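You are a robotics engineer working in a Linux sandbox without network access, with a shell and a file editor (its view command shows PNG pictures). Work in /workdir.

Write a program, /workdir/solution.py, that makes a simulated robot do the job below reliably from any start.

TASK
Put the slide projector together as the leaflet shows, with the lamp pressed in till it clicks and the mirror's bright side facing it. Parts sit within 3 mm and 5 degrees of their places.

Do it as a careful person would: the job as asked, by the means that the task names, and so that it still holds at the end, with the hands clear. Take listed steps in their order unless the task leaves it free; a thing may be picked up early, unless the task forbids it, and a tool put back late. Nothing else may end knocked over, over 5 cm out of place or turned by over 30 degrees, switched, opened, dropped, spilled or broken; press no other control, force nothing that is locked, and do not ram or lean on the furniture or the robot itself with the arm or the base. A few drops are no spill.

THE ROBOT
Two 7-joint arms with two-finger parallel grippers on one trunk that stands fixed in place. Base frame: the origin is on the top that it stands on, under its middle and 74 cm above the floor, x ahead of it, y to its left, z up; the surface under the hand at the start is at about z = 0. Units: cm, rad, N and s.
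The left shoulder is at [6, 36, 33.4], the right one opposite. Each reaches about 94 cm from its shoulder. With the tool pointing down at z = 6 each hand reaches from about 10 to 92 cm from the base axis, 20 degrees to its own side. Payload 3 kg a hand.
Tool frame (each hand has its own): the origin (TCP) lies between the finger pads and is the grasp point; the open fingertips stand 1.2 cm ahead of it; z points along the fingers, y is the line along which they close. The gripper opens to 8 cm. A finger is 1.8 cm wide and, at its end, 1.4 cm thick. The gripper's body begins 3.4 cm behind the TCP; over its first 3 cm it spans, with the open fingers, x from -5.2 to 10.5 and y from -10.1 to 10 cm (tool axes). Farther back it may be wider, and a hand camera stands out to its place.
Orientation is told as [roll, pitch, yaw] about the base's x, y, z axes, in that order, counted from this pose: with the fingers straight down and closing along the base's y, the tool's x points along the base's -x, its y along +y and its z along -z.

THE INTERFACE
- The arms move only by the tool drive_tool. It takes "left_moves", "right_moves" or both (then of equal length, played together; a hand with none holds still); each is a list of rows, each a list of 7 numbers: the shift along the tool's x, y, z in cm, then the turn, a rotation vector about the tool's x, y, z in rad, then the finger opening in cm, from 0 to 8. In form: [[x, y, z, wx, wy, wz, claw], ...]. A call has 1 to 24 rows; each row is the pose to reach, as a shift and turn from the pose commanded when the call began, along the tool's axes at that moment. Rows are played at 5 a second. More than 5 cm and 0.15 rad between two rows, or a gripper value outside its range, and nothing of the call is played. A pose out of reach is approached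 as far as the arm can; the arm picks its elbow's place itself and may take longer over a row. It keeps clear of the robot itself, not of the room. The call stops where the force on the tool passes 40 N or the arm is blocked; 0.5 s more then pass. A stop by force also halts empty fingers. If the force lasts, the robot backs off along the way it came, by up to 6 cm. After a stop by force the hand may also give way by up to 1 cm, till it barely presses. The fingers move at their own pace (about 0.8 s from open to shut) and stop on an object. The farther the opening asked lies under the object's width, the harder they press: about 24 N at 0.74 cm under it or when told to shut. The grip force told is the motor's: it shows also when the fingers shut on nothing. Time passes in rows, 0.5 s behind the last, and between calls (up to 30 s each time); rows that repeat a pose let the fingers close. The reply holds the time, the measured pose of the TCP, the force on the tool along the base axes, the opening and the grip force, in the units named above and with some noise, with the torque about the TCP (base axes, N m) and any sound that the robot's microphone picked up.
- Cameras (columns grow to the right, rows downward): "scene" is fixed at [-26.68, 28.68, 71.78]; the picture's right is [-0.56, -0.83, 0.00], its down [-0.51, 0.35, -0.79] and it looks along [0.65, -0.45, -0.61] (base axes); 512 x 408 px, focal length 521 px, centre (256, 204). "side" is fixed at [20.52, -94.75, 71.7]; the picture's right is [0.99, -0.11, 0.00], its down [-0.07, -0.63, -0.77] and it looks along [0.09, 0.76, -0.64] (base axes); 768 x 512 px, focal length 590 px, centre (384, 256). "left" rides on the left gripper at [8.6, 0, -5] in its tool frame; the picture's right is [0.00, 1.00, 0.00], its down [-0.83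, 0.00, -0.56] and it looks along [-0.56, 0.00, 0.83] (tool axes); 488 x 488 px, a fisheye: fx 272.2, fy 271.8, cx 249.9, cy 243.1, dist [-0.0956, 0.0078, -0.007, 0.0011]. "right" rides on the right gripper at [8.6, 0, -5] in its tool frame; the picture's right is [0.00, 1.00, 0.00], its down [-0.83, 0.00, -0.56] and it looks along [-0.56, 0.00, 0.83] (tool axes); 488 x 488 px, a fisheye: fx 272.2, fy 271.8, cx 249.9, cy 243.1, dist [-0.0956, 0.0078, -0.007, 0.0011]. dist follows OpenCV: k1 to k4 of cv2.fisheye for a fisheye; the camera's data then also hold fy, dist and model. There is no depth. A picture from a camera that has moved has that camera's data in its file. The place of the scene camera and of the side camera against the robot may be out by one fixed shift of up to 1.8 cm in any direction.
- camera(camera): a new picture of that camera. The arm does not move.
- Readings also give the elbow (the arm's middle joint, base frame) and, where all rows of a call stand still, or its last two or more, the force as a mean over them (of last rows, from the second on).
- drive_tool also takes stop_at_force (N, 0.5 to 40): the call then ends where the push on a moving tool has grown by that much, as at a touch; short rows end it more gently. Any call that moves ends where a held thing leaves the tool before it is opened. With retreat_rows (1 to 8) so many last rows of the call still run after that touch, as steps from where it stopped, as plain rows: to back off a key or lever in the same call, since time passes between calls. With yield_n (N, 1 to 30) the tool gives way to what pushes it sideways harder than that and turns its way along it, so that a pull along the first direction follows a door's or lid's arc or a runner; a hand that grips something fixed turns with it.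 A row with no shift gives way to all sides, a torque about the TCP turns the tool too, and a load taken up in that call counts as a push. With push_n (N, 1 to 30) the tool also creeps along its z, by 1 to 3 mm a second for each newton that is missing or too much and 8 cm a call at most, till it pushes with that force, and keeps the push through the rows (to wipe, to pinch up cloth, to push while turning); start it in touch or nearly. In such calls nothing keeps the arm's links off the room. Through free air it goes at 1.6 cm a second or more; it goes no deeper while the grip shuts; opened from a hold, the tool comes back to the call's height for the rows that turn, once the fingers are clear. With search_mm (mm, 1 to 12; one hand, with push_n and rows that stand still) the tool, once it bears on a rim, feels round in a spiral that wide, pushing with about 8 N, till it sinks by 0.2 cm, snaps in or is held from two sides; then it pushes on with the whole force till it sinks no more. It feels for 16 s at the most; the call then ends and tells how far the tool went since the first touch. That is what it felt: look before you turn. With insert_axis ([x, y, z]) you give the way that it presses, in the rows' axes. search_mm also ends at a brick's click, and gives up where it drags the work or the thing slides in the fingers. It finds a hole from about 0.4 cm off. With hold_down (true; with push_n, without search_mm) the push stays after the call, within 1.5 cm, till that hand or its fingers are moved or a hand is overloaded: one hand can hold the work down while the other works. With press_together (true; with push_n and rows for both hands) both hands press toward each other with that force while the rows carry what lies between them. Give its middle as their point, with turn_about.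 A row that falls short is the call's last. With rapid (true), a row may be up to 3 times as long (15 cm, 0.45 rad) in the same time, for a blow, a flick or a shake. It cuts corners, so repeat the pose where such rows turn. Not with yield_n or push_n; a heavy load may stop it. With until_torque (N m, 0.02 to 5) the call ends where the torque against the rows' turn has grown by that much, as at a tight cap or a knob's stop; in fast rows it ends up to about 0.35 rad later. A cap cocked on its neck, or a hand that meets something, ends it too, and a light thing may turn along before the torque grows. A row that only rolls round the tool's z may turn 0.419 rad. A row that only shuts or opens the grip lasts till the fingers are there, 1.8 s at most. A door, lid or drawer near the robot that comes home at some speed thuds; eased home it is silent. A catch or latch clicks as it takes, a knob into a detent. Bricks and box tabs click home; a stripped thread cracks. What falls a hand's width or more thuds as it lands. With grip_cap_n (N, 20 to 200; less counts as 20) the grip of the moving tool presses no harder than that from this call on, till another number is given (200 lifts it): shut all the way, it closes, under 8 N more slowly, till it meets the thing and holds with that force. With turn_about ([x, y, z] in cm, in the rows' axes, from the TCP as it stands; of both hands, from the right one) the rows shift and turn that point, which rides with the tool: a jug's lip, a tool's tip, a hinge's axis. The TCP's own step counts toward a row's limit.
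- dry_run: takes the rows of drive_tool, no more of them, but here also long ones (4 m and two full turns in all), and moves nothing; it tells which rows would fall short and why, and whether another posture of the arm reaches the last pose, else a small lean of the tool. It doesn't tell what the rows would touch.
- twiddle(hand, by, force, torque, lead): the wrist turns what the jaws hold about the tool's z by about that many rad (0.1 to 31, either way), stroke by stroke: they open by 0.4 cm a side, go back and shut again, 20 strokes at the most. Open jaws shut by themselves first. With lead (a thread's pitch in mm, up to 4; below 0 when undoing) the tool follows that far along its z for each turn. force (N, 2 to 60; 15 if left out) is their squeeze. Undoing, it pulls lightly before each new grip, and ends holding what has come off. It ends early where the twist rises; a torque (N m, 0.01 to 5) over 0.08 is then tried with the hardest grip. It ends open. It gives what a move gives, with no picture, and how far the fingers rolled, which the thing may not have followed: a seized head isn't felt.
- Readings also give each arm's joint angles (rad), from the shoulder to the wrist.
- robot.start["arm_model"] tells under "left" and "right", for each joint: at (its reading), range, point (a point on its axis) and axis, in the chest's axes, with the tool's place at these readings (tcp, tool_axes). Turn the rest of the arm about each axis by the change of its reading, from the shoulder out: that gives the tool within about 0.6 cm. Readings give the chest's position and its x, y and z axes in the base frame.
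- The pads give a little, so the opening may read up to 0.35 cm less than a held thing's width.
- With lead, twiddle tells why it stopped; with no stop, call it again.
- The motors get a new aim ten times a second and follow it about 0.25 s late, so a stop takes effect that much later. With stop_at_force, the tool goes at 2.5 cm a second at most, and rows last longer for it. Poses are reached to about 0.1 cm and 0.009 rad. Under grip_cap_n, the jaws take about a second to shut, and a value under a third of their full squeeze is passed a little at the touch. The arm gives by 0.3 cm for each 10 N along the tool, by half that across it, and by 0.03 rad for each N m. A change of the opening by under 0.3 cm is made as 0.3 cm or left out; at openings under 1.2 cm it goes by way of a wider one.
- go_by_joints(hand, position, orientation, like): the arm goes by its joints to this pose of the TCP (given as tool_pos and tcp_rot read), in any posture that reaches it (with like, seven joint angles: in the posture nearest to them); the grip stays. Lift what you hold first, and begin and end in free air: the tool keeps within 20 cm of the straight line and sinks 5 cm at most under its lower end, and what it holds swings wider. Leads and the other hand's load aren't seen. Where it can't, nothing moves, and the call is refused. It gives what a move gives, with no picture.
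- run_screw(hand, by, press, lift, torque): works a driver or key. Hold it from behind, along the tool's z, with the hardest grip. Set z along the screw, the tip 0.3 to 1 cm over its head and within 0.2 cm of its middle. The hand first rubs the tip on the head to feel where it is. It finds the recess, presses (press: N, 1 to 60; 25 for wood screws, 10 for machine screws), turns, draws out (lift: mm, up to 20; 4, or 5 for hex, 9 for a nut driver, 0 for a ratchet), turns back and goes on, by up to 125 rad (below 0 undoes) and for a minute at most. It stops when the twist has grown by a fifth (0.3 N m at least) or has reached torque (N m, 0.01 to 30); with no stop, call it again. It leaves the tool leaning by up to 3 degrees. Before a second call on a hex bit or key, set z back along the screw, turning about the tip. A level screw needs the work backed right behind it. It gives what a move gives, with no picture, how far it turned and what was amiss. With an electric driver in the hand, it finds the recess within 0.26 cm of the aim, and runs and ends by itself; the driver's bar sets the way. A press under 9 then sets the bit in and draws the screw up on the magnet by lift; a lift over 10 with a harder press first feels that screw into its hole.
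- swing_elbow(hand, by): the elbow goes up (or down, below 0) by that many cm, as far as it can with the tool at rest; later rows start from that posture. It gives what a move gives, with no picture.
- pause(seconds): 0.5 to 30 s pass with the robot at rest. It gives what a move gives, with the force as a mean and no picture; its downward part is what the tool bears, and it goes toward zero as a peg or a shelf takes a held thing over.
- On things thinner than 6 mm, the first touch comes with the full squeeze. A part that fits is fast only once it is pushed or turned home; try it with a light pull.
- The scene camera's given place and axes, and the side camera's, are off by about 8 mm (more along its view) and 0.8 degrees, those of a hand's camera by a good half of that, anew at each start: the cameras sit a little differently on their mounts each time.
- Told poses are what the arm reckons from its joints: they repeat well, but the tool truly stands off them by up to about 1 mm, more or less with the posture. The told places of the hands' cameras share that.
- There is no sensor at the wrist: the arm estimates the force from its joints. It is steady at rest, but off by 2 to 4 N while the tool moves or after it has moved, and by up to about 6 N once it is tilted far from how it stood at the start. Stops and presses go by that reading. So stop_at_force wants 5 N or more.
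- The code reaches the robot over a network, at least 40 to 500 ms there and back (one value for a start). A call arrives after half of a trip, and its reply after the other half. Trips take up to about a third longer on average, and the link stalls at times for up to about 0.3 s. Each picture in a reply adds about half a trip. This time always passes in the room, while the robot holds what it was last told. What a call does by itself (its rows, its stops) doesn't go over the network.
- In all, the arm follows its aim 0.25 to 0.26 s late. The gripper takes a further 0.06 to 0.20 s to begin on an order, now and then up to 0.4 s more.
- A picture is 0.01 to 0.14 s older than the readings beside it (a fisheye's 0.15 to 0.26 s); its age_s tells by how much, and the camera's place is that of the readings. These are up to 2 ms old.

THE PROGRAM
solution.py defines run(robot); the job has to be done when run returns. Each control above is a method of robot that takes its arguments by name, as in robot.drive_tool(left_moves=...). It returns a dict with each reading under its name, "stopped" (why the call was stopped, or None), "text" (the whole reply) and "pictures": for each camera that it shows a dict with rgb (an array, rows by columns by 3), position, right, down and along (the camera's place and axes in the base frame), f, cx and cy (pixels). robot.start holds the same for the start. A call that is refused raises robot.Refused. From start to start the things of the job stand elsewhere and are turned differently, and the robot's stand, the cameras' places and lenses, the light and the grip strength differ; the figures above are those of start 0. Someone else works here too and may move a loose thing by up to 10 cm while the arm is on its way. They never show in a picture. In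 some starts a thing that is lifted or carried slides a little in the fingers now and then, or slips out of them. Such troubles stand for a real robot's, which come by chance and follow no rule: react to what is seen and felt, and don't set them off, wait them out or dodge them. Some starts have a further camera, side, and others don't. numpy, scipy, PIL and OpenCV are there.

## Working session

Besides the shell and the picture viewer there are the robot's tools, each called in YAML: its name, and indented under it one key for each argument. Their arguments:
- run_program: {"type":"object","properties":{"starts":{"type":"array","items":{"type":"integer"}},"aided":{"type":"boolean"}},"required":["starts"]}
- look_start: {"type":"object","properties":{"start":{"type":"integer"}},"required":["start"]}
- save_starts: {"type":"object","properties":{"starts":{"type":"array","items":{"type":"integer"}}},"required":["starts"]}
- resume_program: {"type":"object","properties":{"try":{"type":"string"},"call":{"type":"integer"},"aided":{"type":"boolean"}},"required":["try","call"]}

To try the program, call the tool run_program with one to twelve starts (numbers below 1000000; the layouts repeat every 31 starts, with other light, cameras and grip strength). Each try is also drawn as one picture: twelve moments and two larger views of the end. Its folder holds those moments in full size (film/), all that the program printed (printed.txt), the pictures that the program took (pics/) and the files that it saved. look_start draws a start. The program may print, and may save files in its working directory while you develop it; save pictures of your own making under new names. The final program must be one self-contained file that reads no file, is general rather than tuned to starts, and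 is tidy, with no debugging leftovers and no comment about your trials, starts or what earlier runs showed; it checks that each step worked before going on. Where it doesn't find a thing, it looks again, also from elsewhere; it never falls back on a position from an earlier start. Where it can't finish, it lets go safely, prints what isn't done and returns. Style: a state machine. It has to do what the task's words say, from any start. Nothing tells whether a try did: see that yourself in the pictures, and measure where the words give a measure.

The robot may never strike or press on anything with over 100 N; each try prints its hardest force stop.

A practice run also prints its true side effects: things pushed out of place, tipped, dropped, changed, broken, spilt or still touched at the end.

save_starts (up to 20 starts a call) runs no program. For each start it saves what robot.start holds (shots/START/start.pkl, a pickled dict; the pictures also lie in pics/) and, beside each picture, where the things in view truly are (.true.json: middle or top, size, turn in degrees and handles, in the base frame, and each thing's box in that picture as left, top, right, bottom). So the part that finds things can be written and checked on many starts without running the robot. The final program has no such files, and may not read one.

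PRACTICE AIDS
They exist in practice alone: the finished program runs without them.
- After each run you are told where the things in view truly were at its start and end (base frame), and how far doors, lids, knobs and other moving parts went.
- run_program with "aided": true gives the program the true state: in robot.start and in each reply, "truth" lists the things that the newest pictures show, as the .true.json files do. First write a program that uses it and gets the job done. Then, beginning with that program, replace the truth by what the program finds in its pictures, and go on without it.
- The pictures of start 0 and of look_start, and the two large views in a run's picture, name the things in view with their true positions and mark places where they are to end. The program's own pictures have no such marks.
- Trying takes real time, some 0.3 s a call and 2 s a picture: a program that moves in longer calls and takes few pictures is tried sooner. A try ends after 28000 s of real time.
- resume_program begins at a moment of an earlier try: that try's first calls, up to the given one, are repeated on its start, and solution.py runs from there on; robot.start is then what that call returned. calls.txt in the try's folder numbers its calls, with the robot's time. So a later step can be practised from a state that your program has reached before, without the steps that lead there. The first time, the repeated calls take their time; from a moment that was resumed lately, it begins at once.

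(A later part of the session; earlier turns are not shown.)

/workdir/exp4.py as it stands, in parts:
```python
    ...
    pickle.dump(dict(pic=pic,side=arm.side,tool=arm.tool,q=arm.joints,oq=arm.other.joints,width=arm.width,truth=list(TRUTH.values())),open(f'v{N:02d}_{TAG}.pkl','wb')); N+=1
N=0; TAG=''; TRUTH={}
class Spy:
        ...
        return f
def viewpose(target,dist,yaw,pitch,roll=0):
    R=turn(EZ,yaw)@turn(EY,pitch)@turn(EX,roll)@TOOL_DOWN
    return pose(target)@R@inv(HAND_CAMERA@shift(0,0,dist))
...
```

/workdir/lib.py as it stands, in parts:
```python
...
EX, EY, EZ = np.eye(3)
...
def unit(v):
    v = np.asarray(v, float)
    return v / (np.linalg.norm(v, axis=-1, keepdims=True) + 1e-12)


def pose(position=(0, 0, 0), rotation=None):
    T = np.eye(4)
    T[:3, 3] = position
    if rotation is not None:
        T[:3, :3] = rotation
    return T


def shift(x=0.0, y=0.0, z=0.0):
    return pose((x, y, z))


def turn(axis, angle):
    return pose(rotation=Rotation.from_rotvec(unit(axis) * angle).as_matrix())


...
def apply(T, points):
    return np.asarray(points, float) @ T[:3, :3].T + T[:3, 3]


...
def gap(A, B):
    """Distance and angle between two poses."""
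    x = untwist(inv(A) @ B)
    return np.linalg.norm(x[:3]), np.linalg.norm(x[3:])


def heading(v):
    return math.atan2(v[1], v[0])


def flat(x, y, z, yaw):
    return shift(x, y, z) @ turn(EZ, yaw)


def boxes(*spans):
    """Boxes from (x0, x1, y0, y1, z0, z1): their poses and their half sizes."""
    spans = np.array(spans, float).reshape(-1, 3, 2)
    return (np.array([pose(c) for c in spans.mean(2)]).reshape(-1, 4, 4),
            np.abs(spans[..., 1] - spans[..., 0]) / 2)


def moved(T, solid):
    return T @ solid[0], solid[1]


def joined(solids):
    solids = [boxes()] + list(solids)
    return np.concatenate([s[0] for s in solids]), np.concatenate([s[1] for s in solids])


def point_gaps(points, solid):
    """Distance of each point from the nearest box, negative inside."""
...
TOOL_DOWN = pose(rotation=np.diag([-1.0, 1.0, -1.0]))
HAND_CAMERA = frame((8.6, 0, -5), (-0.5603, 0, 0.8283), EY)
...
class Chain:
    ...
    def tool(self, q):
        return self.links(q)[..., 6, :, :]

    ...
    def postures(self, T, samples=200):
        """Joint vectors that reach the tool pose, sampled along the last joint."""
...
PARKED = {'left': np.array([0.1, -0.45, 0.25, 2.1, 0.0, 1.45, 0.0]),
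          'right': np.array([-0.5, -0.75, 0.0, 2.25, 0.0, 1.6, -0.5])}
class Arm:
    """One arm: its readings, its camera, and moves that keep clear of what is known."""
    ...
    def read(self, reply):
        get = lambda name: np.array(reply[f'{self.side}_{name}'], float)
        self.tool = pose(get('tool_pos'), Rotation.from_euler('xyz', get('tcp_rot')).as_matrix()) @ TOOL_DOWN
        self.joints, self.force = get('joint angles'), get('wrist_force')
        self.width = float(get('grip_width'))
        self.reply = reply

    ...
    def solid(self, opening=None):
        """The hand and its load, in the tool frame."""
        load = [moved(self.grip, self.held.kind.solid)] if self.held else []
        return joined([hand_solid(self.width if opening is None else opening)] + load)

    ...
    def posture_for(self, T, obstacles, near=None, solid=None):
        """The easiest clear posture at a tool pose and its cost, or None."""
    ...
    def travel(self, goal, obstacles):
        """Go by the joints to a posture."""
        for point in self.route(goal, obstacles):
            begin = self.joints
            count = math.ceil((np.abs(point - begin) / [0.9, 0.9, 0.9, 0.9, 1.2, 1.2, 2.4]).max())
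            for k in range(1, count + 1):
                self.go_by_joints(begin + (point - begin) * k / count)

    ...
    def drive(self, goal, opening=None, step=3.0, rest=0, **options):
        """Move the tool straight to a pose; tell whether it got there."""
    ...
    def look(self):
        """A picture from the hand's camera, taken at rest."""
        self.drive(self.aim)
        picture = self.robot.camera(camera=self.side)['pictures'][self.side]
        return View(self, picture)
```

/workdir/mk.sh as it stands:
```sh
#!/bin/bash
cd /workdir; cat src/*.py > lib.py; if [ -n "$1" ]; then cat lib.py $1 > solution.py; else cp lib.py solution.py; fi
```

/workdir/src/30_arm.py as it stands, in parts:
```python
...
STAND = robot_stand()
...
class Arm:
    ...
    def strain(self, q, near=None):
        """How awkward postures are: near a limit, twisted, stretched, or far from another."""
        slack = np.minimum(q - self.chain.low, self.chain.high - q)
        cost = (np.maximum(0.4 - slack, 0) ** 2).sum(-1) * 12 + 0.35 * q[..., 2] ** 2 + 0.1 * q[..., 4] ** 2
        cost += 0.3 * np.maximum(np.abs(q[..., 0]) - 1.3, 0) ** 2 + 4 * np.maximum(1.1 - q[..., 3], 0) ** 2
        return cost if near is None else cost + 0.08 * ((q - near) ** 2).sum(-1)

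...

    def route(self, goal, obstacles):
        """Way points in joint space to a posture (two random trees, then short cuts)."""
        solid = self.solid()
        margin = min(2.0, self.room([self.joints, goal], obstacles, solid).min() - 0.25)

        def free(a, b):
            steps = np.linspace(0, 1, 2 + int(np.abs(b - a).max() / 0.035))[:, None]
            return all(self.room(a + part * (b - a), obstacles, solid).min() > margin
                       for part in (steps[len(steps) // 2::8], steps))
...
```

View /workdir/view/sheet.png

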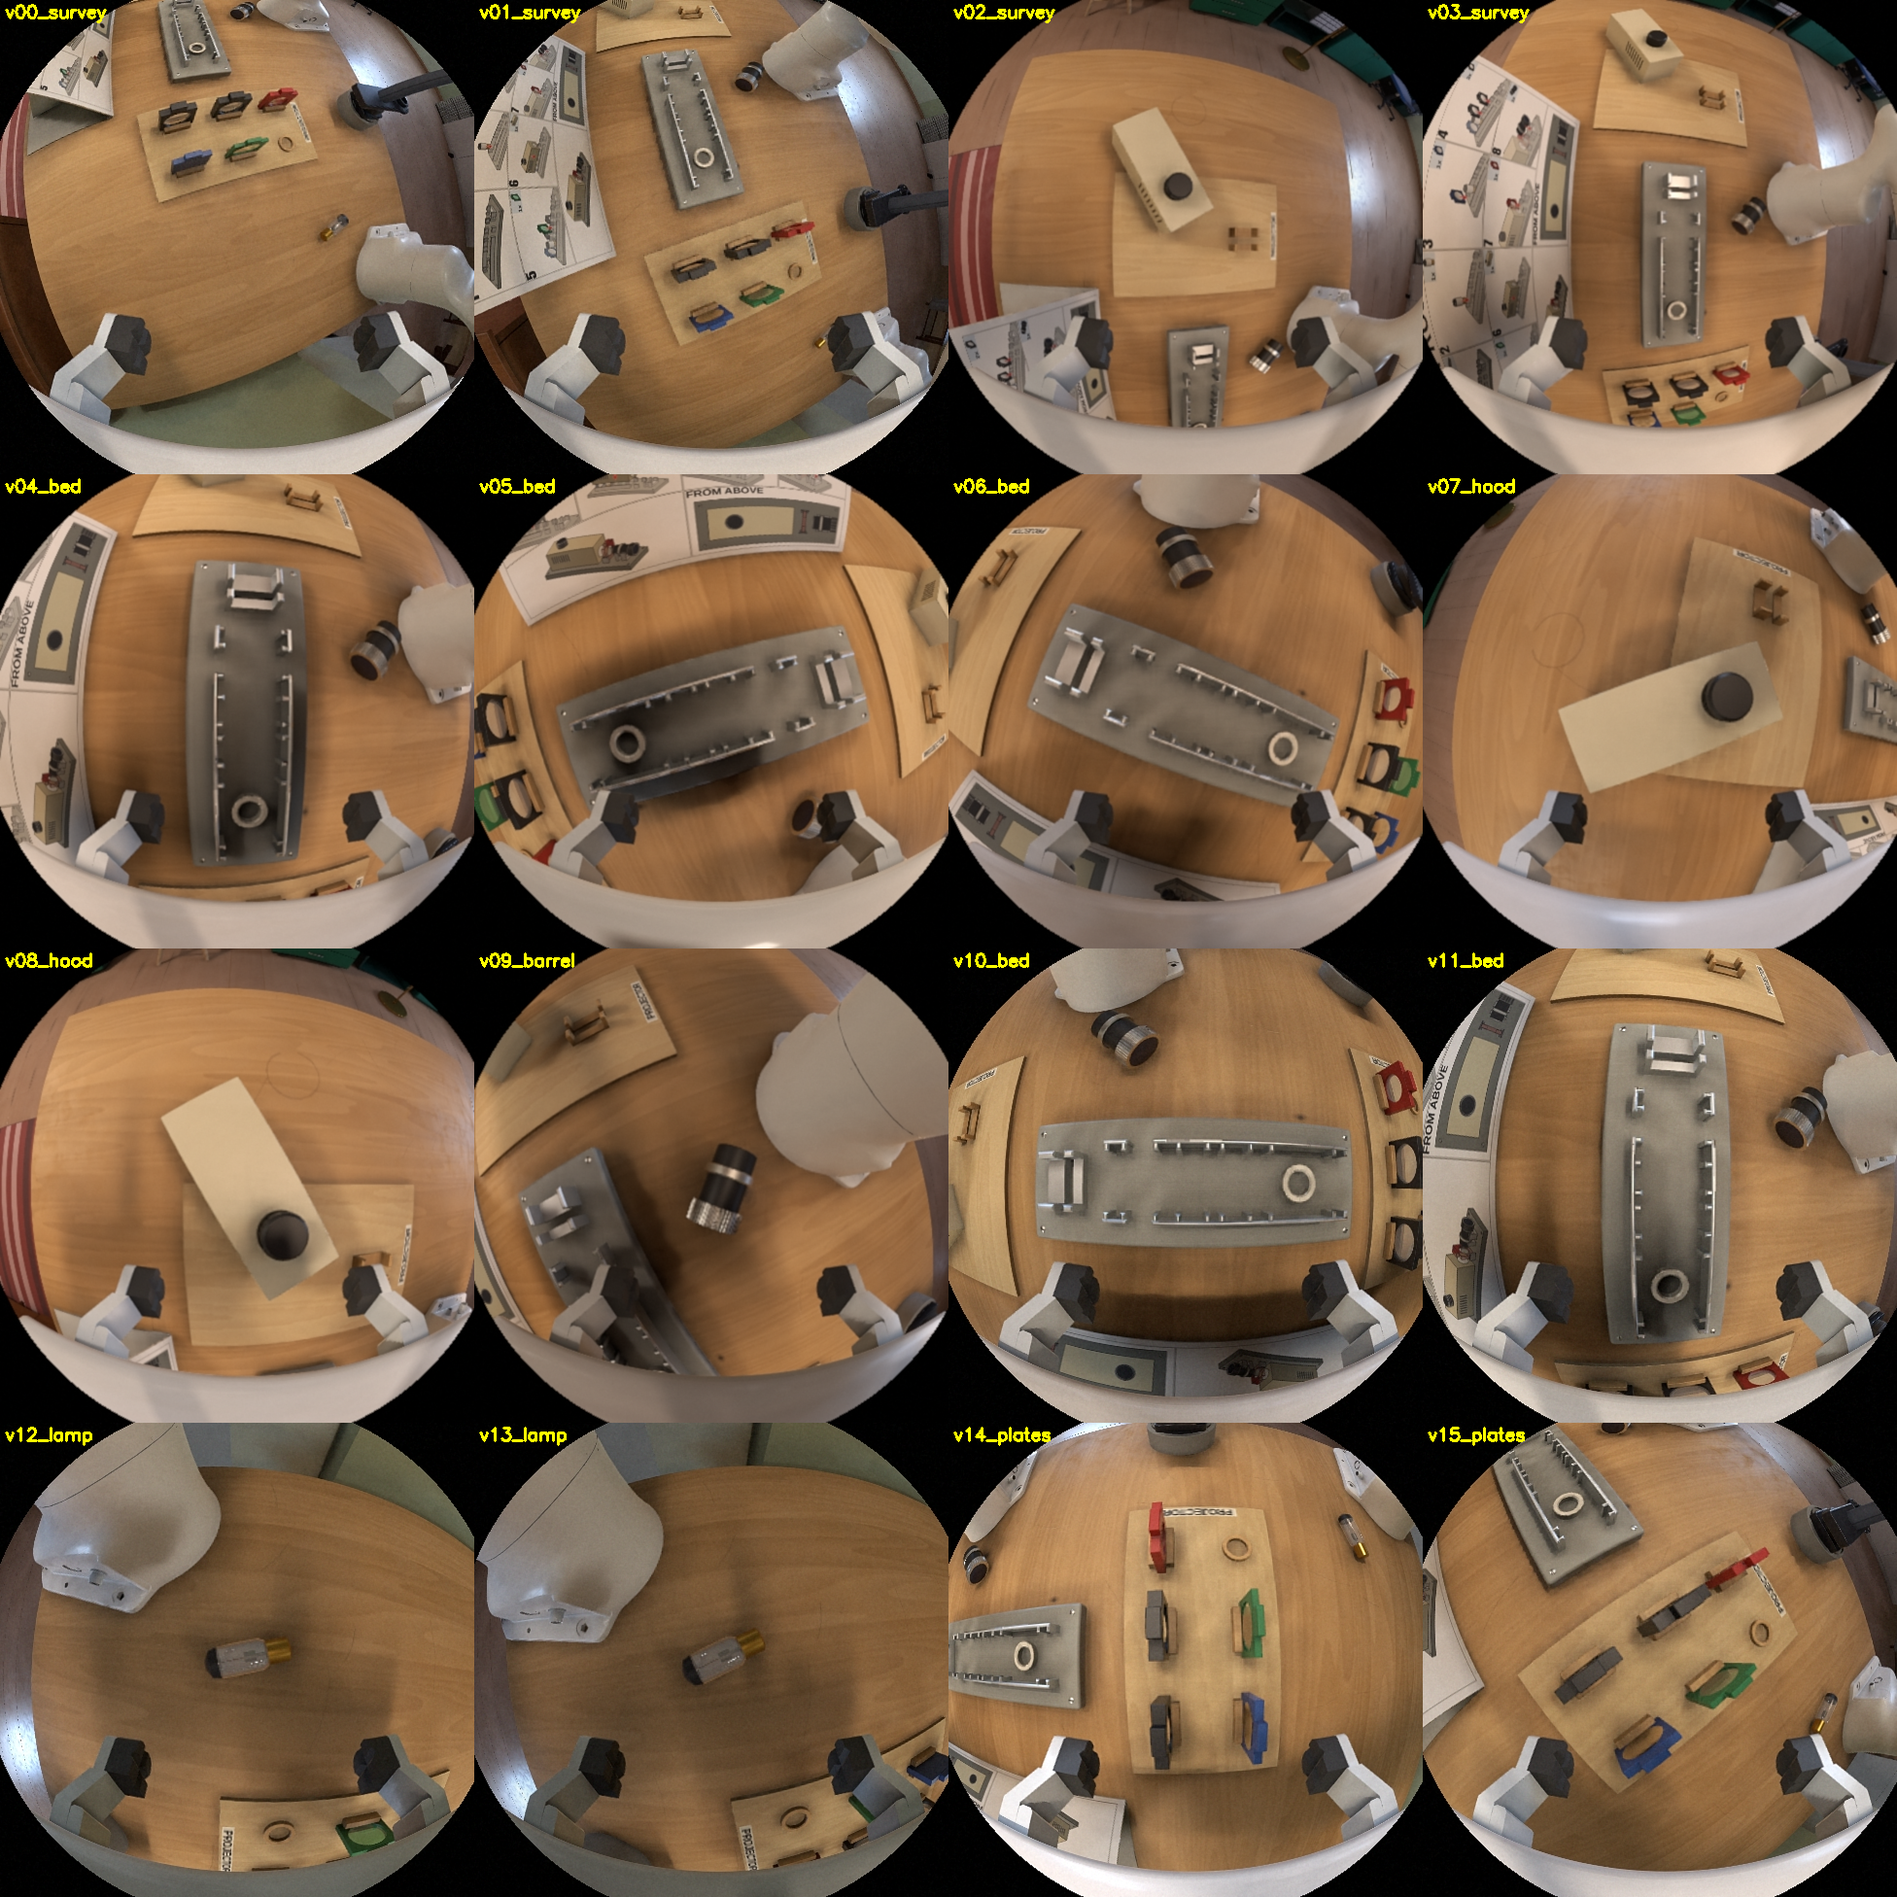

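```bash
cd /workdir && python3 - <<'E'
s=open('exp4.py').read()
a=s.index('def viewpose'); 
s=s[:a]+'''def viewpose(target,dist,yaw,lean,roll=0,high=.2):
    R=turn(EZ,yaw)@turn(EY,lean)@turn(EX,roll)@TOOL_DOWN
    return pose(target)@R@pose(-apply(HAND_CAMERA,dist*np.array([0,-math.sin(high),math.cos(high)])))
def run(robot):
    global TAG
    robot=Spy(robot)
    L,R=Arm(robot,'left'),Arm(robot,'right'); L.other,R.other=R,L
    for a in (L,R): a.drive(shift(0,0,max(0,37-a.tool[2,3]))@a.aim,step=4.5)
    obs=boxes((-20,80,-100,50,0,12),(36,80,-60,20,0,28))
    def view(a,target,dist,opts):
        best=[]
        for k,o in enumerate(opts):
            p=a.posture_for(viewpose(target,dist,*o),obs,a.joints,a.solid())
            if p: best.append((p[1]+.15*k,p[0],o))
        for c,q,o in sorted(best,key=lambda b:b[0])[:2]:
            try: a.travel(q,obs)
            except Trouble as e: print('TROUBLE',e,a.joints,q); continue
            print(a.side,TAG,round(c,2),np.array(o),a.joints,abs(a.joints-q).max().round(2),a.reply['t']); a.look(); return
        print('no view',a.side,TAG,target)
    R.travel(PARKED['right'],obs)
    TAG='survey'
    for tg,yaw in (((33,18,0),-.4),((33,-6,0),-.4)): view(L,tg,44,[(yaw,.4),(yaw,.3),(yaw,.2)])
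    L.travel(PARKED['left'],obs)
    for tg,yaw in (((33,-56,0),0),((33,-30,0),0)): view(R,tg,44,[(yaw,.4),(yaw,.3),(yaw,.2)])
    bed=np.array(TRUTH['projector bed']['centre']); lf=TRUTH['projector leaflet']
    obs=joined([boxes((-20,80,-100,50,0,11.5)),moved(flat(*lf['centre'][:2],0,math.radians(lf['yaw']+90))@shift(-9.65,0,0)@turn(EY,.47),boxes((-.5,15,-21.5,21.5,0,30.2)))])
    def around(yaw): return [(yaw+d,l) for l in (0.1,.35,.6,-.1) for d in (0,.3,-.3)]
    def calib(a,yaws):
        for yaw in yaws: view(a,bed,22,around(yaw))
    def close(a,name):
        if name not in TRUTH: print('not seen',name); return
        c=np.array(TRUTH[name]['centre']); az=heading(c-a.chain.shoulder)
        for s in (-1,1): view(a,c,20,[(az+d,l,s*r) for d,r in ((s*.7,0),(0,-.3),(s*1.3,0)) for l in (0,.3,.6)])
    TAG='bed'; calib(R,(0,1.57,-1.57))
    TAG='hood'; close(R,'lamp hood')
    TAG='barrel'; close(R,'lens barrel')
    R.travel(PARKED['right'],obs)
    TAG='bed'; calib(L,(-1.57,0,-2.8))
    TAG='lamp'; close(L,'projector lamp')
    TAG='plates'; view(L,bed+[0,27,1],22,around(-1.57)); view(L,bed+[0,27,1],22,around(-.3))
'''
open('exp4.py','w').write(s)
E
./mk.sh exp4.py
```

```text
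(no output)
```

run_program:
  starts: [9,6]
  aided: true

```text
start 9: the program ran to its end; ended at 82 s after 52 calls; force stops 0; side effects: none; picture: runs/007_start9/film.png
truly, at the start (base frame, cm): lamp mirror middle [32.7, 6.5, 4.3], turned -90.0 degrees; condenser lens middle [32.7, -1.5, 4.3], turned -90.0 degrees; heat filter middle [23.7, 6.5, 4.3], turned -90.0 degrees; condenser lens middle [23.7, -1.5, 4.3], turned -90.0 degrees; slide carrier middle [14.7, -1.5, 4.3], turned -90.0 degrees; lens barrel middle [9.3, -21.5, 2.2], turned 104.0 degrees; lamp hood middle [29.7, -61.9, 5.8], turned 54.0 degrees; projector lamp middle [35.0, -9.1, 1.3], turned 20.0 degrees; projector leaflet middle [51.3, -23.1, 13.3], turned -90.0 degrees; projector hood board middle [21.9, -54.6, 1.7], turned -84.0 degrees; projector glass board middle [23.7, 2.5, 1.1], turned -90.0 degrees
truly, at the end (base frame, cm): lamp mirror middle [32.7, 6.5, 4.3], turned -90.0 degrees; condenser lens middle [32.7, -1.5, 4.3], turned -90.0 degrees; heat filter middle [23.7, 6.5, 4.3], turned -90.0 degrees; condenser lens middle [23.7, -1.5, 4.3], turned -90.0 degrees; slide carrier middle [14.7, -1.5, 4.3], turned -90.0 degrees; lens barrel middle [9.3, -21.5, 2.2], turned 104.0 degrees; lamp hood middle [29.7, -61.9, 5.8], turned 54.0 degrees; projector lamp middle [35.0, -9.1, 1.3], turned 20.0 degrees; projector glass board middle [23.7, 2.5, 1.1], turned -90.0 degrees; projector bed middle [23.7, -25.0, 2.9], turned -90.0 degrees; projector leaflet middle [51.3, -23.1, 13.3], turned -90.0 degrees; barograph pen board middle [40.7, 3.8, -19.1], turned -90.0 degrees
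left survey 0.62 [-0.4  0.4] [-0.445 -0.424  0.866  2.227  0.283  1.611 -0.14 ] 0.05 8.7
left survey 0.24 [-0.4  0.4] [0.648 0.229 0.248 1.67  0.131 1.606 0.478] 0.01 14.8
right survey 0.03 [0.  0.4] [-0.456 -0.279  0.002  2.264 -0.171  1.524 -0.417] 0.02 21.3
right survey 0.05 [0.  0.4] [-0.003 -0.419  0.134  2.379  0.091  1.573  0.091] 0.01 25.1
right bed 1.39 [0.  0.6] [ 0.29  -0.096  0.007  2.681  0.183  1.147  0.173] 0.02 28.9
right bed 1.72 [1.57 0.6 ] [ 0.881 -0.199  0.148  2.801 -0.312  1.082 -0.332] 0.02 33.1
no view right bed [ 23.7 -25.    2.9]
right hood 0.47 [-1.53  0.3   0.  ] [-0.628 -0.094 -0.34   2.567  0.159  0.925  0.452] 0.03 40.1
right hood 0.24 [-0.13  0.3   0.  ] [-0.464 -0.087 -0.227  2.559 -0.223  0.941 -0.405] 0.08 44.5
no view right barrel [  9.3 -21.5   2.2]
no view right barrel [  9.3 -21.5   2.2]
no view left bed [ 23.7 -25.    2.9]
left bed 0.73 [0.   0.35] [0.97  0.583 0.194 1.66  0.239 1.068 1.012] 0.01 53.2
left bed 1.91 [-2.8 -0.1] [ 1.089  0.436  0.169  1.883  0.042  0.826 -1.588] 0.02 61.3
left lamp 0.66 [-1.699  0.     0.   ] [ 0.979  0.269  0.031  2.243 -0.012  0.634 -0.677] 0.03 65.8
left lamp 0.72 [-0.299  0.     0.   ] [ 1.026  0.265 -0.037  2.25   0.017  0.623  0.677] 0.02 70.8
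left plates 0.56 [-1.57  0.35] [ 1.042  0.061  0.154  2.374 -0.164  1.037 -0.269] 0.01 75.3
left plates 0.58 [-0.3  0.1] [ 0.805 -0.187  0.246  2.674  0.173  0.724  0.613] 0.01 79.9

start 6: the program ran to its end; ended at 66 s after 56 calls; force stops 0; side effects: none; picture: runs/007_start6/film.png
truly, at the start (base frame, cm): lamp mirror middle [42.7, 16.5, 4.3], turned -90.0 degrees; condenser lens middle [42.7, 8.5, 4.3], turned -90.0 degrees; heat filter middle [33.7, 16.5, 4.3], turned -90.0 degrees; condenser lens middle [33.7, 8.5, 4.3], turned -90.0 degrees; slide carrier middle [24.7, 8.5, 4.3], turned -90.0 degrees; lens barrel middle [33.0, -53.7, 2.9], turned -156.0 degrees; lamp hood middle [15.2, -16.6, 5.1], turned 71.0 degrees; projector lamp middle [13.0, 9.6, 1.3], turned -48.0 degrees; projector leaflet middle [60.2, -15.0, 13.3], turned -90.0 degrees; projector bed middle [33.7, -15.0, 2.9], turned -90.0 degrees; projector glass board middle [33.7, 12.5, 1.1], turned -90.0 degrees
truly, at the end (base frame, cm): lamp mirror middle [42.7, 16.5, 4.3], turned -90.0 degrees; condenser lens middle [42.7, 8.5, 4.3], turned -90.0 degrees; heat filter middle [33.7, 16.5, 4.3], turned -90.0 degrees; condenser lens middle [33.7, 8.5, 4.3], turned -90.0 degrees; slide carrier middle [24.7, 8.5, 4.3], turned -90.0 degrees; lens barrel middle [33.0, -53.7, 2.9], turned -156.0 degrees; lamp hood middle [15.2, -16.6, 5.1], turned 71.0 degrees; projector lamp middle [13.0, 9.6, 1.3], turned -48.0 degrees; projector glass board middle [33.7, 12.5, 1.1], turned -90.0 degrees; projector bed middle [33.7, -15.0, 2.9], turned -90.0 degrees; projector leaflet middle [60.2, -15.0, 13.3], turned -90.0 degrees
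left survey 0.37 [-0.4  0.4] [-0.393 -0.398  0.824  2.227  0.262  1.604 -0.119] 0.04 6.1
left survey 0.22 [-0.4  0.4] [0.641 0.225 0.255 1.674 0.131 1.602 0.483] 0.01 10.4
right survey 0.03 [0.  0.4] [-0.452 -0.279  0.     2.262 -0.171  1.524 -0.415] 0.01 15.0
right survey 0.05 [0.  0.4] [-0.003 -0.412  0.131  2.374  0.094  1.578  0.087] 0.0 17.6
right bed 0.35 [0.  0.1] [ 0.405 -0.255  0.215  2.777  0.173  0.703  0.473] 0.01 20.5
right bed 0.45 [1.57 0.1 ] [ 0.644 -0.271  0.066  2.8   -0.086  0.677 -0.796] 0.05 24.1
right bed 1.49 [-1.27  0.1 ] [ 0.262 -0.374  0.372  2.896  0.408  0.604  1.545] 0.04 29.0
right hood 0.88 [0.428 0.6   0.   ] [ 0.524 -0.131  0.295  2.705  0.271  1.141  0.194] 0.09 32.6
right hood 1.67 [1.828 0.3   0.   ] [ 1.34  -0.497 -0.01   2.978 -0.183  0.935 -0.37 ] 0.03 35.6
right barrel 0.9 [-1.28  0.3   0.  ] [-0.403 -0.098 -0.326  2.667  0.171  0.829  0.424] 0.03 41.0
right barrel 0.61 [0.12 0.3  0.  ] [-0.243 -0.093 -0.197  2.665 -0.239  0.838 -0.377] 0.08 43.9
left bed 0.16 [-1.57  0.1 ] [ 0.937  0.374  0.169  1.96  -0.136  0.909 -0.384] 0.0 49.0
left bed 0.15 [0.  0.1] [1.021 0.332 0.009 2.025 0.112 0.836 0.958] 0.01 52.6
left bed 0.52 [-2.8  0.1] [ 1.005  0.284  0.119  2.115 -0.202  0.74  -1.534] 0.04 58.6
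no view left lamp [13.   9.6  1.3]
no view left lamp [13.   9.6  1.3]
left plates 0.66 [-1.57  0.35] [ 0.923 -0.038 -0.035  2.51  -0.262  0.958 -0.497] 0.03 61.9
left plates 0.58 [-0.3   0.35] [ 0.763  0.028 -0.141  2.417  0.133  1.033  0.234] 0.27 64.7
```

```bash
cd /workdir && python3 - <<'E'
s=open('src/30_arm.py').read()
old=s[s.index("    def route(self"):s.index("    def route(self")+10]
new='''    def viewpoints(self, target, distance, obstacles, dislike):
        """Postures that show a point to the hand's camera, the best first."""
        found = []
        for yaw, lean, roll, (scale, high) in itertools.product(
                np.arange(14) * math.tau / 14, (-0.15, 0.15, 0.45, 0.75), (0, -0.35, 0.35),
                ((1, 0.2), (1.35, 0.3))):
            ray = scale * distance * np.array([0, -math.sin(high), math.cos(high)])
            T = pose(target) @ turn(EZ, yaw) @ turn(EY, lean) @ turn(EX, roll) @ TOOL_DOWN
            T = T @ pose(-apply(HAND_CAMERA, ray))
            q = self.chain.postures(T, 60)
            if len(q):
                cost = dislike(T @ HAND_CAMERA) + 3 * (scale - 1) + 0.3 * abs(roll)
                found.append((cost + self.strain(q, self.joints).min(), cost, T))
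        best = []
        for least, cost, T in sorted(found, key=lambda entry: entry[0]):
            if len(best) >= 3 and least > sorted(entry[0] for entry in best)[0]:
                break
            sight = np.linspace(target, (T @ HAND_CAMERA)[:3, 3], 12)[2:]
            posture = self.posture_for(T, obstacles, self.joints, self.solid())
            if posture and point_gaps(sight, STAND).min() > 1:
                best.append((posture[1] + cost, posture[0]))
        return [q for _, q in sorted(best, key=lambda entry: entry[0])[:3]]

'''
s=s.replace("    def route(self",new+"    def route(self")
open('src/30_arm.py','w').write(s)
s=open('exp4.py').read()
a=s.index("    def around(yaw)")
s=s[:a]+'''    import time
    def go(a,target,dist,dislike):
        t0=time.process_time(); qs=a.viewpoints(np.array(target,float),dist,obs,dislike); t0=time.process_time()-t0
        for q in qs:
            try: a.travel(q,obs)
            except Trouble as e: print('TROUBLE',e,a.joints,q); continue
            print(a.side,TAG,a.joints,'%.2f %.1f'%(abs(a.joints-q).max(),t0)); a.look(); return a.tool@HAND_CAMERA
        print('no view',a.side,TAG,target)
    def calib(a):
        seen=[]
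        for k in range(3):
            c=go(a,bed,22,lambda C: sum(4*max(0,1.4-gap(C,S)[1])**2 for S in seen)+2*(1+C[2,2])+3*(1-unit(C[:3,3]-bed)[2]))
            if c is not None: seen.append(c)
    def close(a,c,dist=19):
        seen=[]; c=np.array(c,float)
        for k in range(2):
            C=go(a,c,dist,lambda C: sum(8*max(0,.7-np.linalg.norm(unit(C[:3,3]-c)-unit(S[:3,3]-c)))**2 for S in seen)+3*(1-unit(C[:3,3]-c)[2]))
            if C is not None: seen.append(C)
    TAG='bed'; calib(R)
    for TAG,n in (('hood','lamp hood'),('barrel','lens barrel')):
        if n in TRUTH: close(R,TRUTH[n]['centre'])
        else: print('NOT SEEN',n)
    R.travel(PARKED['right'],obs)
    TAG='bed'; calib(L)
    TAG='lamp'
    if 'projector lamp' in TRUTH: close(L,TRUTH['projector lamp']['centre'])
    else: print('NOT SEEN lamp')
    TAG='plates'; close(L,bed+[0,27,1],22)
'''
s=s.replace("print(a.side,TAG,round(c,2),np.array(o),a.joints,abs(a.joints-q).max().round(2),a.reply['t']); a.look()","a.look()").replace("print(a.side,TAG,a.joints,'%.2f %.1f'%(abs(a.joints-q).max(),t0)); ","LOG.write(f'{a.side} {TAG} {a.joints} {abs(a.joints-q).max():.2f} {t0:.1f}\\n'); LOG.flush(); ").replace("N=0; TAG=''","LOG=open('log.txt','w'); N=0; TAG=''")
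open('exp4.py','w').write(s)
E
./mk.sh exp4.py
```

```text
(no output)
```

run_program:
  starts: [9,6,0,1]
  aided: true

```text
start 9: the program ran to its end; ended at 111 s after 67 calls; force stops 0; side effects: none; picture: runs/008_start9/film.png
truly, at the start (base frame, cm): lamp mirror middle [32.7, 6.5, 4.3], turned -90.0 degrees; condenser lens middle [32.7, -1.5, 4.3], turned -90.0 degrees; heat filter middle [23.7, 6.5, 4.3], turned -90.0 degrees; condenser lens middle [23.7, -1.5, 4.3], turned -90.0 degrees; slide carrier middle [14.7, -1.5, 4.3], turned -90.0 degrees; lens barrel middle [9.3, -21.5, 2.2], turned 104.0 degrees; lamp hood middle [29.7, -61.9, 5.8], turned 54.0 degrees; projector lamp middle [35.0, -9.1, 1.3], turned 20.0 degrees; projector leaflet middle [51.3, -23.1, 13.3], turned -90.0 degrees; projector hood board middle [21.9, -54.6, 1.7], turned -84.0 degrees; projector glass board middle [23.7, 2.5, 1.1], turned -90.0 degrees
truly, at the end (base frame, cm): lamp mirror middle [32.7, 6.5, 4.3], turned -90.0 degrees; condenser lens middle [32.7, -1.5, 4.3], turned -90.0 degrees; heat filter middle [23.7, 6.5, 4.3], turned -90.0 degrees; condenser lens middle [23.7, -1.5, 4.3], turned -90.0 degrees; slide carrier middle [14.7, -1.5, 4.3], turned -90.0 degrees; lens barrel middle [9.3, -21.5, 2.2], turned 104.0 degrees; lamp hood middle [29.7, -61.9, 5.8], turned 54.0 degrees; projector lamp middle [35.0, -9.1, 1.3], turned 20.0 degrees; projector glass board middle [23.7, 2.5, 1.1], turned -90.0 degrees; projector bed middle [23.7, -25.0, 2.9], turned -90.0 degrees; projector leaflet middle [51.3, -23.1, 13.3], turned -90.0 degrees; barograph pen board middle [40.7, 3.8, -19.1], turned -90.0 degrees

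start 6: the program ran to its end; ended at 75 s after 63 calls; force stops 0; side effects: none; picture: runs/008_start6/film.png
truly, at the start (base frame, cm): lamp mirror middle [42.7, 16.5, 4.3], turned -90.0 degrees; condenser lens middle [42.7, 8.5, 4.3], turned -90.0 degrees; heat filter middle [33.7, 16.5, 4.3], turned -90.0 degrees; condenser lens middle [33.7, 8.5, 4.3], turned -90.0 degrees; slide carrier middle [24.7, 8.5, 4.3], turned -90.0 degrees; lens barrel middle [33.0, -53.7, 2.9], turned -156.0 degrees; lamp hood middle [15.2, -16.6, 5.1], turned 71.0 degrees; projector lamp middle [13.0, 9.6, 1.3], turned -48.0 degrees; projector leaflet middle [60.2, -15.0, 13.3], turned -90.0 degrees; projector bed middle [33.7, -15.0, 2.9], turned -90.0 degrees; projector glass board middle [33.7, 12.5, 1.1], turned -90.0 degrees
truly, at the end (base frame, cm): lamp mirror middle [42.7, 16.5, 4.3], turned -90.0 degrees; condenser lens middle [42.7, 8.5, 4.3], turned -90.0 degrees; heat filter middle [33.7, 16.5, 4.3], turned -90.0 degrees; condenser lens middle [33.7, 8.5, 4.3], turned -90.0 degrees; slide carrier middle [24.7, 8.5, 4.3], turned -90.0 degrees; lens barrel middle [33.0, -53.7, 2.9], turned -156.0 degrees; lamp hood middle [15.2, -16.6, 5.1], turned 71.0 degrees; projector lamp middle [13.0, 9.6, 1.3], turned -48.0 degrees; projector glass board middle [33.7, 12.5, 1.1], turned -90.0 degrees; projector bed middle [33.7, -15.0, 2.9], turned -90.0 degrees; projector leaflet middle [60.2, -15.0, 13.3], turned -90.0 degrees

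start 0: the program ran to its end; ended at 74 s after 65 calls; force stops 0; side effects: none; picture: runs/008_start0/film.png
truly, at the start (base frame, cm): lamp mirror middle [34.5, 12.5, 4.3], turned -85.0 degrees; condenser lens middle [35.2, 4.6, 4.3], turned -85.0 degrees; heat filter middle [25.6, 11.7, 4.3], turned -85.0 degrees; condenser lens middle [26.3, 3.7, 4.3], turned -85.0 degrees; slide carrier middle [17.3, 2.9, 4.3], turned -85.0 degrees; lens barrel middle [34.7, -40.3, 2.9], turned 0.0 degrees; lamp hood middle [39.7, -53.9, 5.8], turned -161.0 degrees; projector lamp middle [43.3, 9.4, 1.3], turned -129.0 degrees; projector leaflet middle [55.5, -21.5, 13.3], turned -91.0 degrees; projector hood board middle [28.6, -47.5, 1.7], turned -91.0 degrees; projector glass board middle [25.9, 7.7, 1.1], turned -85.0 degrees; projector bed middle [28.7, -20.0, 2.9], turned -90.0 degrees
truly, at the end (base frame, cm): lamp mirror middle [34.5, 12.5, 4.3], turned -85.0 degrees; condenser lens middle [35.2, 4.6, 4.3], turned -85.0 degrees; heat filter middle [25.6, 11.7, 4.3], turned -85.0 degrees; condenser lens middle [26.3, 3.7, 4.3], turned -85.0 degrees; slide carrier middle [17.3, 2.9, 4.3], turned -85.0 degrees; lens barrel middle [34.7, -40.3, 2.9], turned 0.0 degrees; lamp hood middle [39.7, -53.9, 5.8], turned -161.0 degrees; projector lamp middle [43.3, 9.4, 1.3], turned -129.0 degrees; projector glass board middle [25.9, 7.7, 1.1], turned -85.0 degrees; projector bed middle [28.7, -20.0, 2.9], turned -90.0 degrees; projector leaflet middle [55.5, -21.5, 13.3], turned -91.0 degrees

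start 1: the program ran to its end; ended at 85 s after 63 calls; force stops 0; side effects: none; picture: runs/008_start1/film.png
truly, at the start (base frame, cm): lamp mirror middle [41.8, 17.5, 4.3], turned -88.0 degrees; condenser lens middle [42.0, 9.5, 4.3], turned -88.0 degrees; heat filter middle [32.8, 17.2, 4.3], turned -88.0 degrees; condenser lens middle [33.0, 9.2, 4.3], turned -88.0 degrees; slide carrier middle [24.1, 8.9, 4.3], turned -88.0 degrees; lens barrel middle [26.9, -36.5, 2.9], turned 102.0 degrees; lamp hood middle [42.0, -50.5, 5.8], turned 169.0 degrees; projector lamp middle [17.5, 7.2, 2.0], turned -176.0 degrees; projector leaflet middle [60.4, -14.3, 13.3], turned -92.0 degrees; projector glass board middle [32.9, 13.2, 1.1], turned -88.0 degrees; projector bed middle [33.7, -15.0, 2.9], turned -90.0 degrees; projector hood board middle [31.2, -44.2, 1.7], turned -92.0 degrees
truly, at the end (base frame, cm): lamp mirror middle [41.8, 17.5, 4.3], turned -88.0 degrees; condenser lens middle [42.0, 9.5, 4.3], turned -88.0 degrees; heat filter middle [32.8, 17.2, 4.3], turned -88.0 degrees; condenser lens middle [33.0, 9.2, 4.3], turned -88.0 degrees; slide carrier middle [24.1, 8.9, 4.3], turned -88.0 degrees; lens barrel middle [26.9, -36.5, 2.9], turned 102.0 degrees; lamp hood middle [42.0, -50.5, 5.8], turned 169.0 degrees; projector lamp middle [17.5, 7.2, 2.0], turned -176.0 degrees; projector glass board middle [32.9, 13.2, 1.1], turned -88.0 degrees; projector bed middle [33.7, -15.0, 2.9], turned -90.0 degrees; projector leaflet middle [60.4, -14.3, 13.3], turned -92.0 degrees
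```

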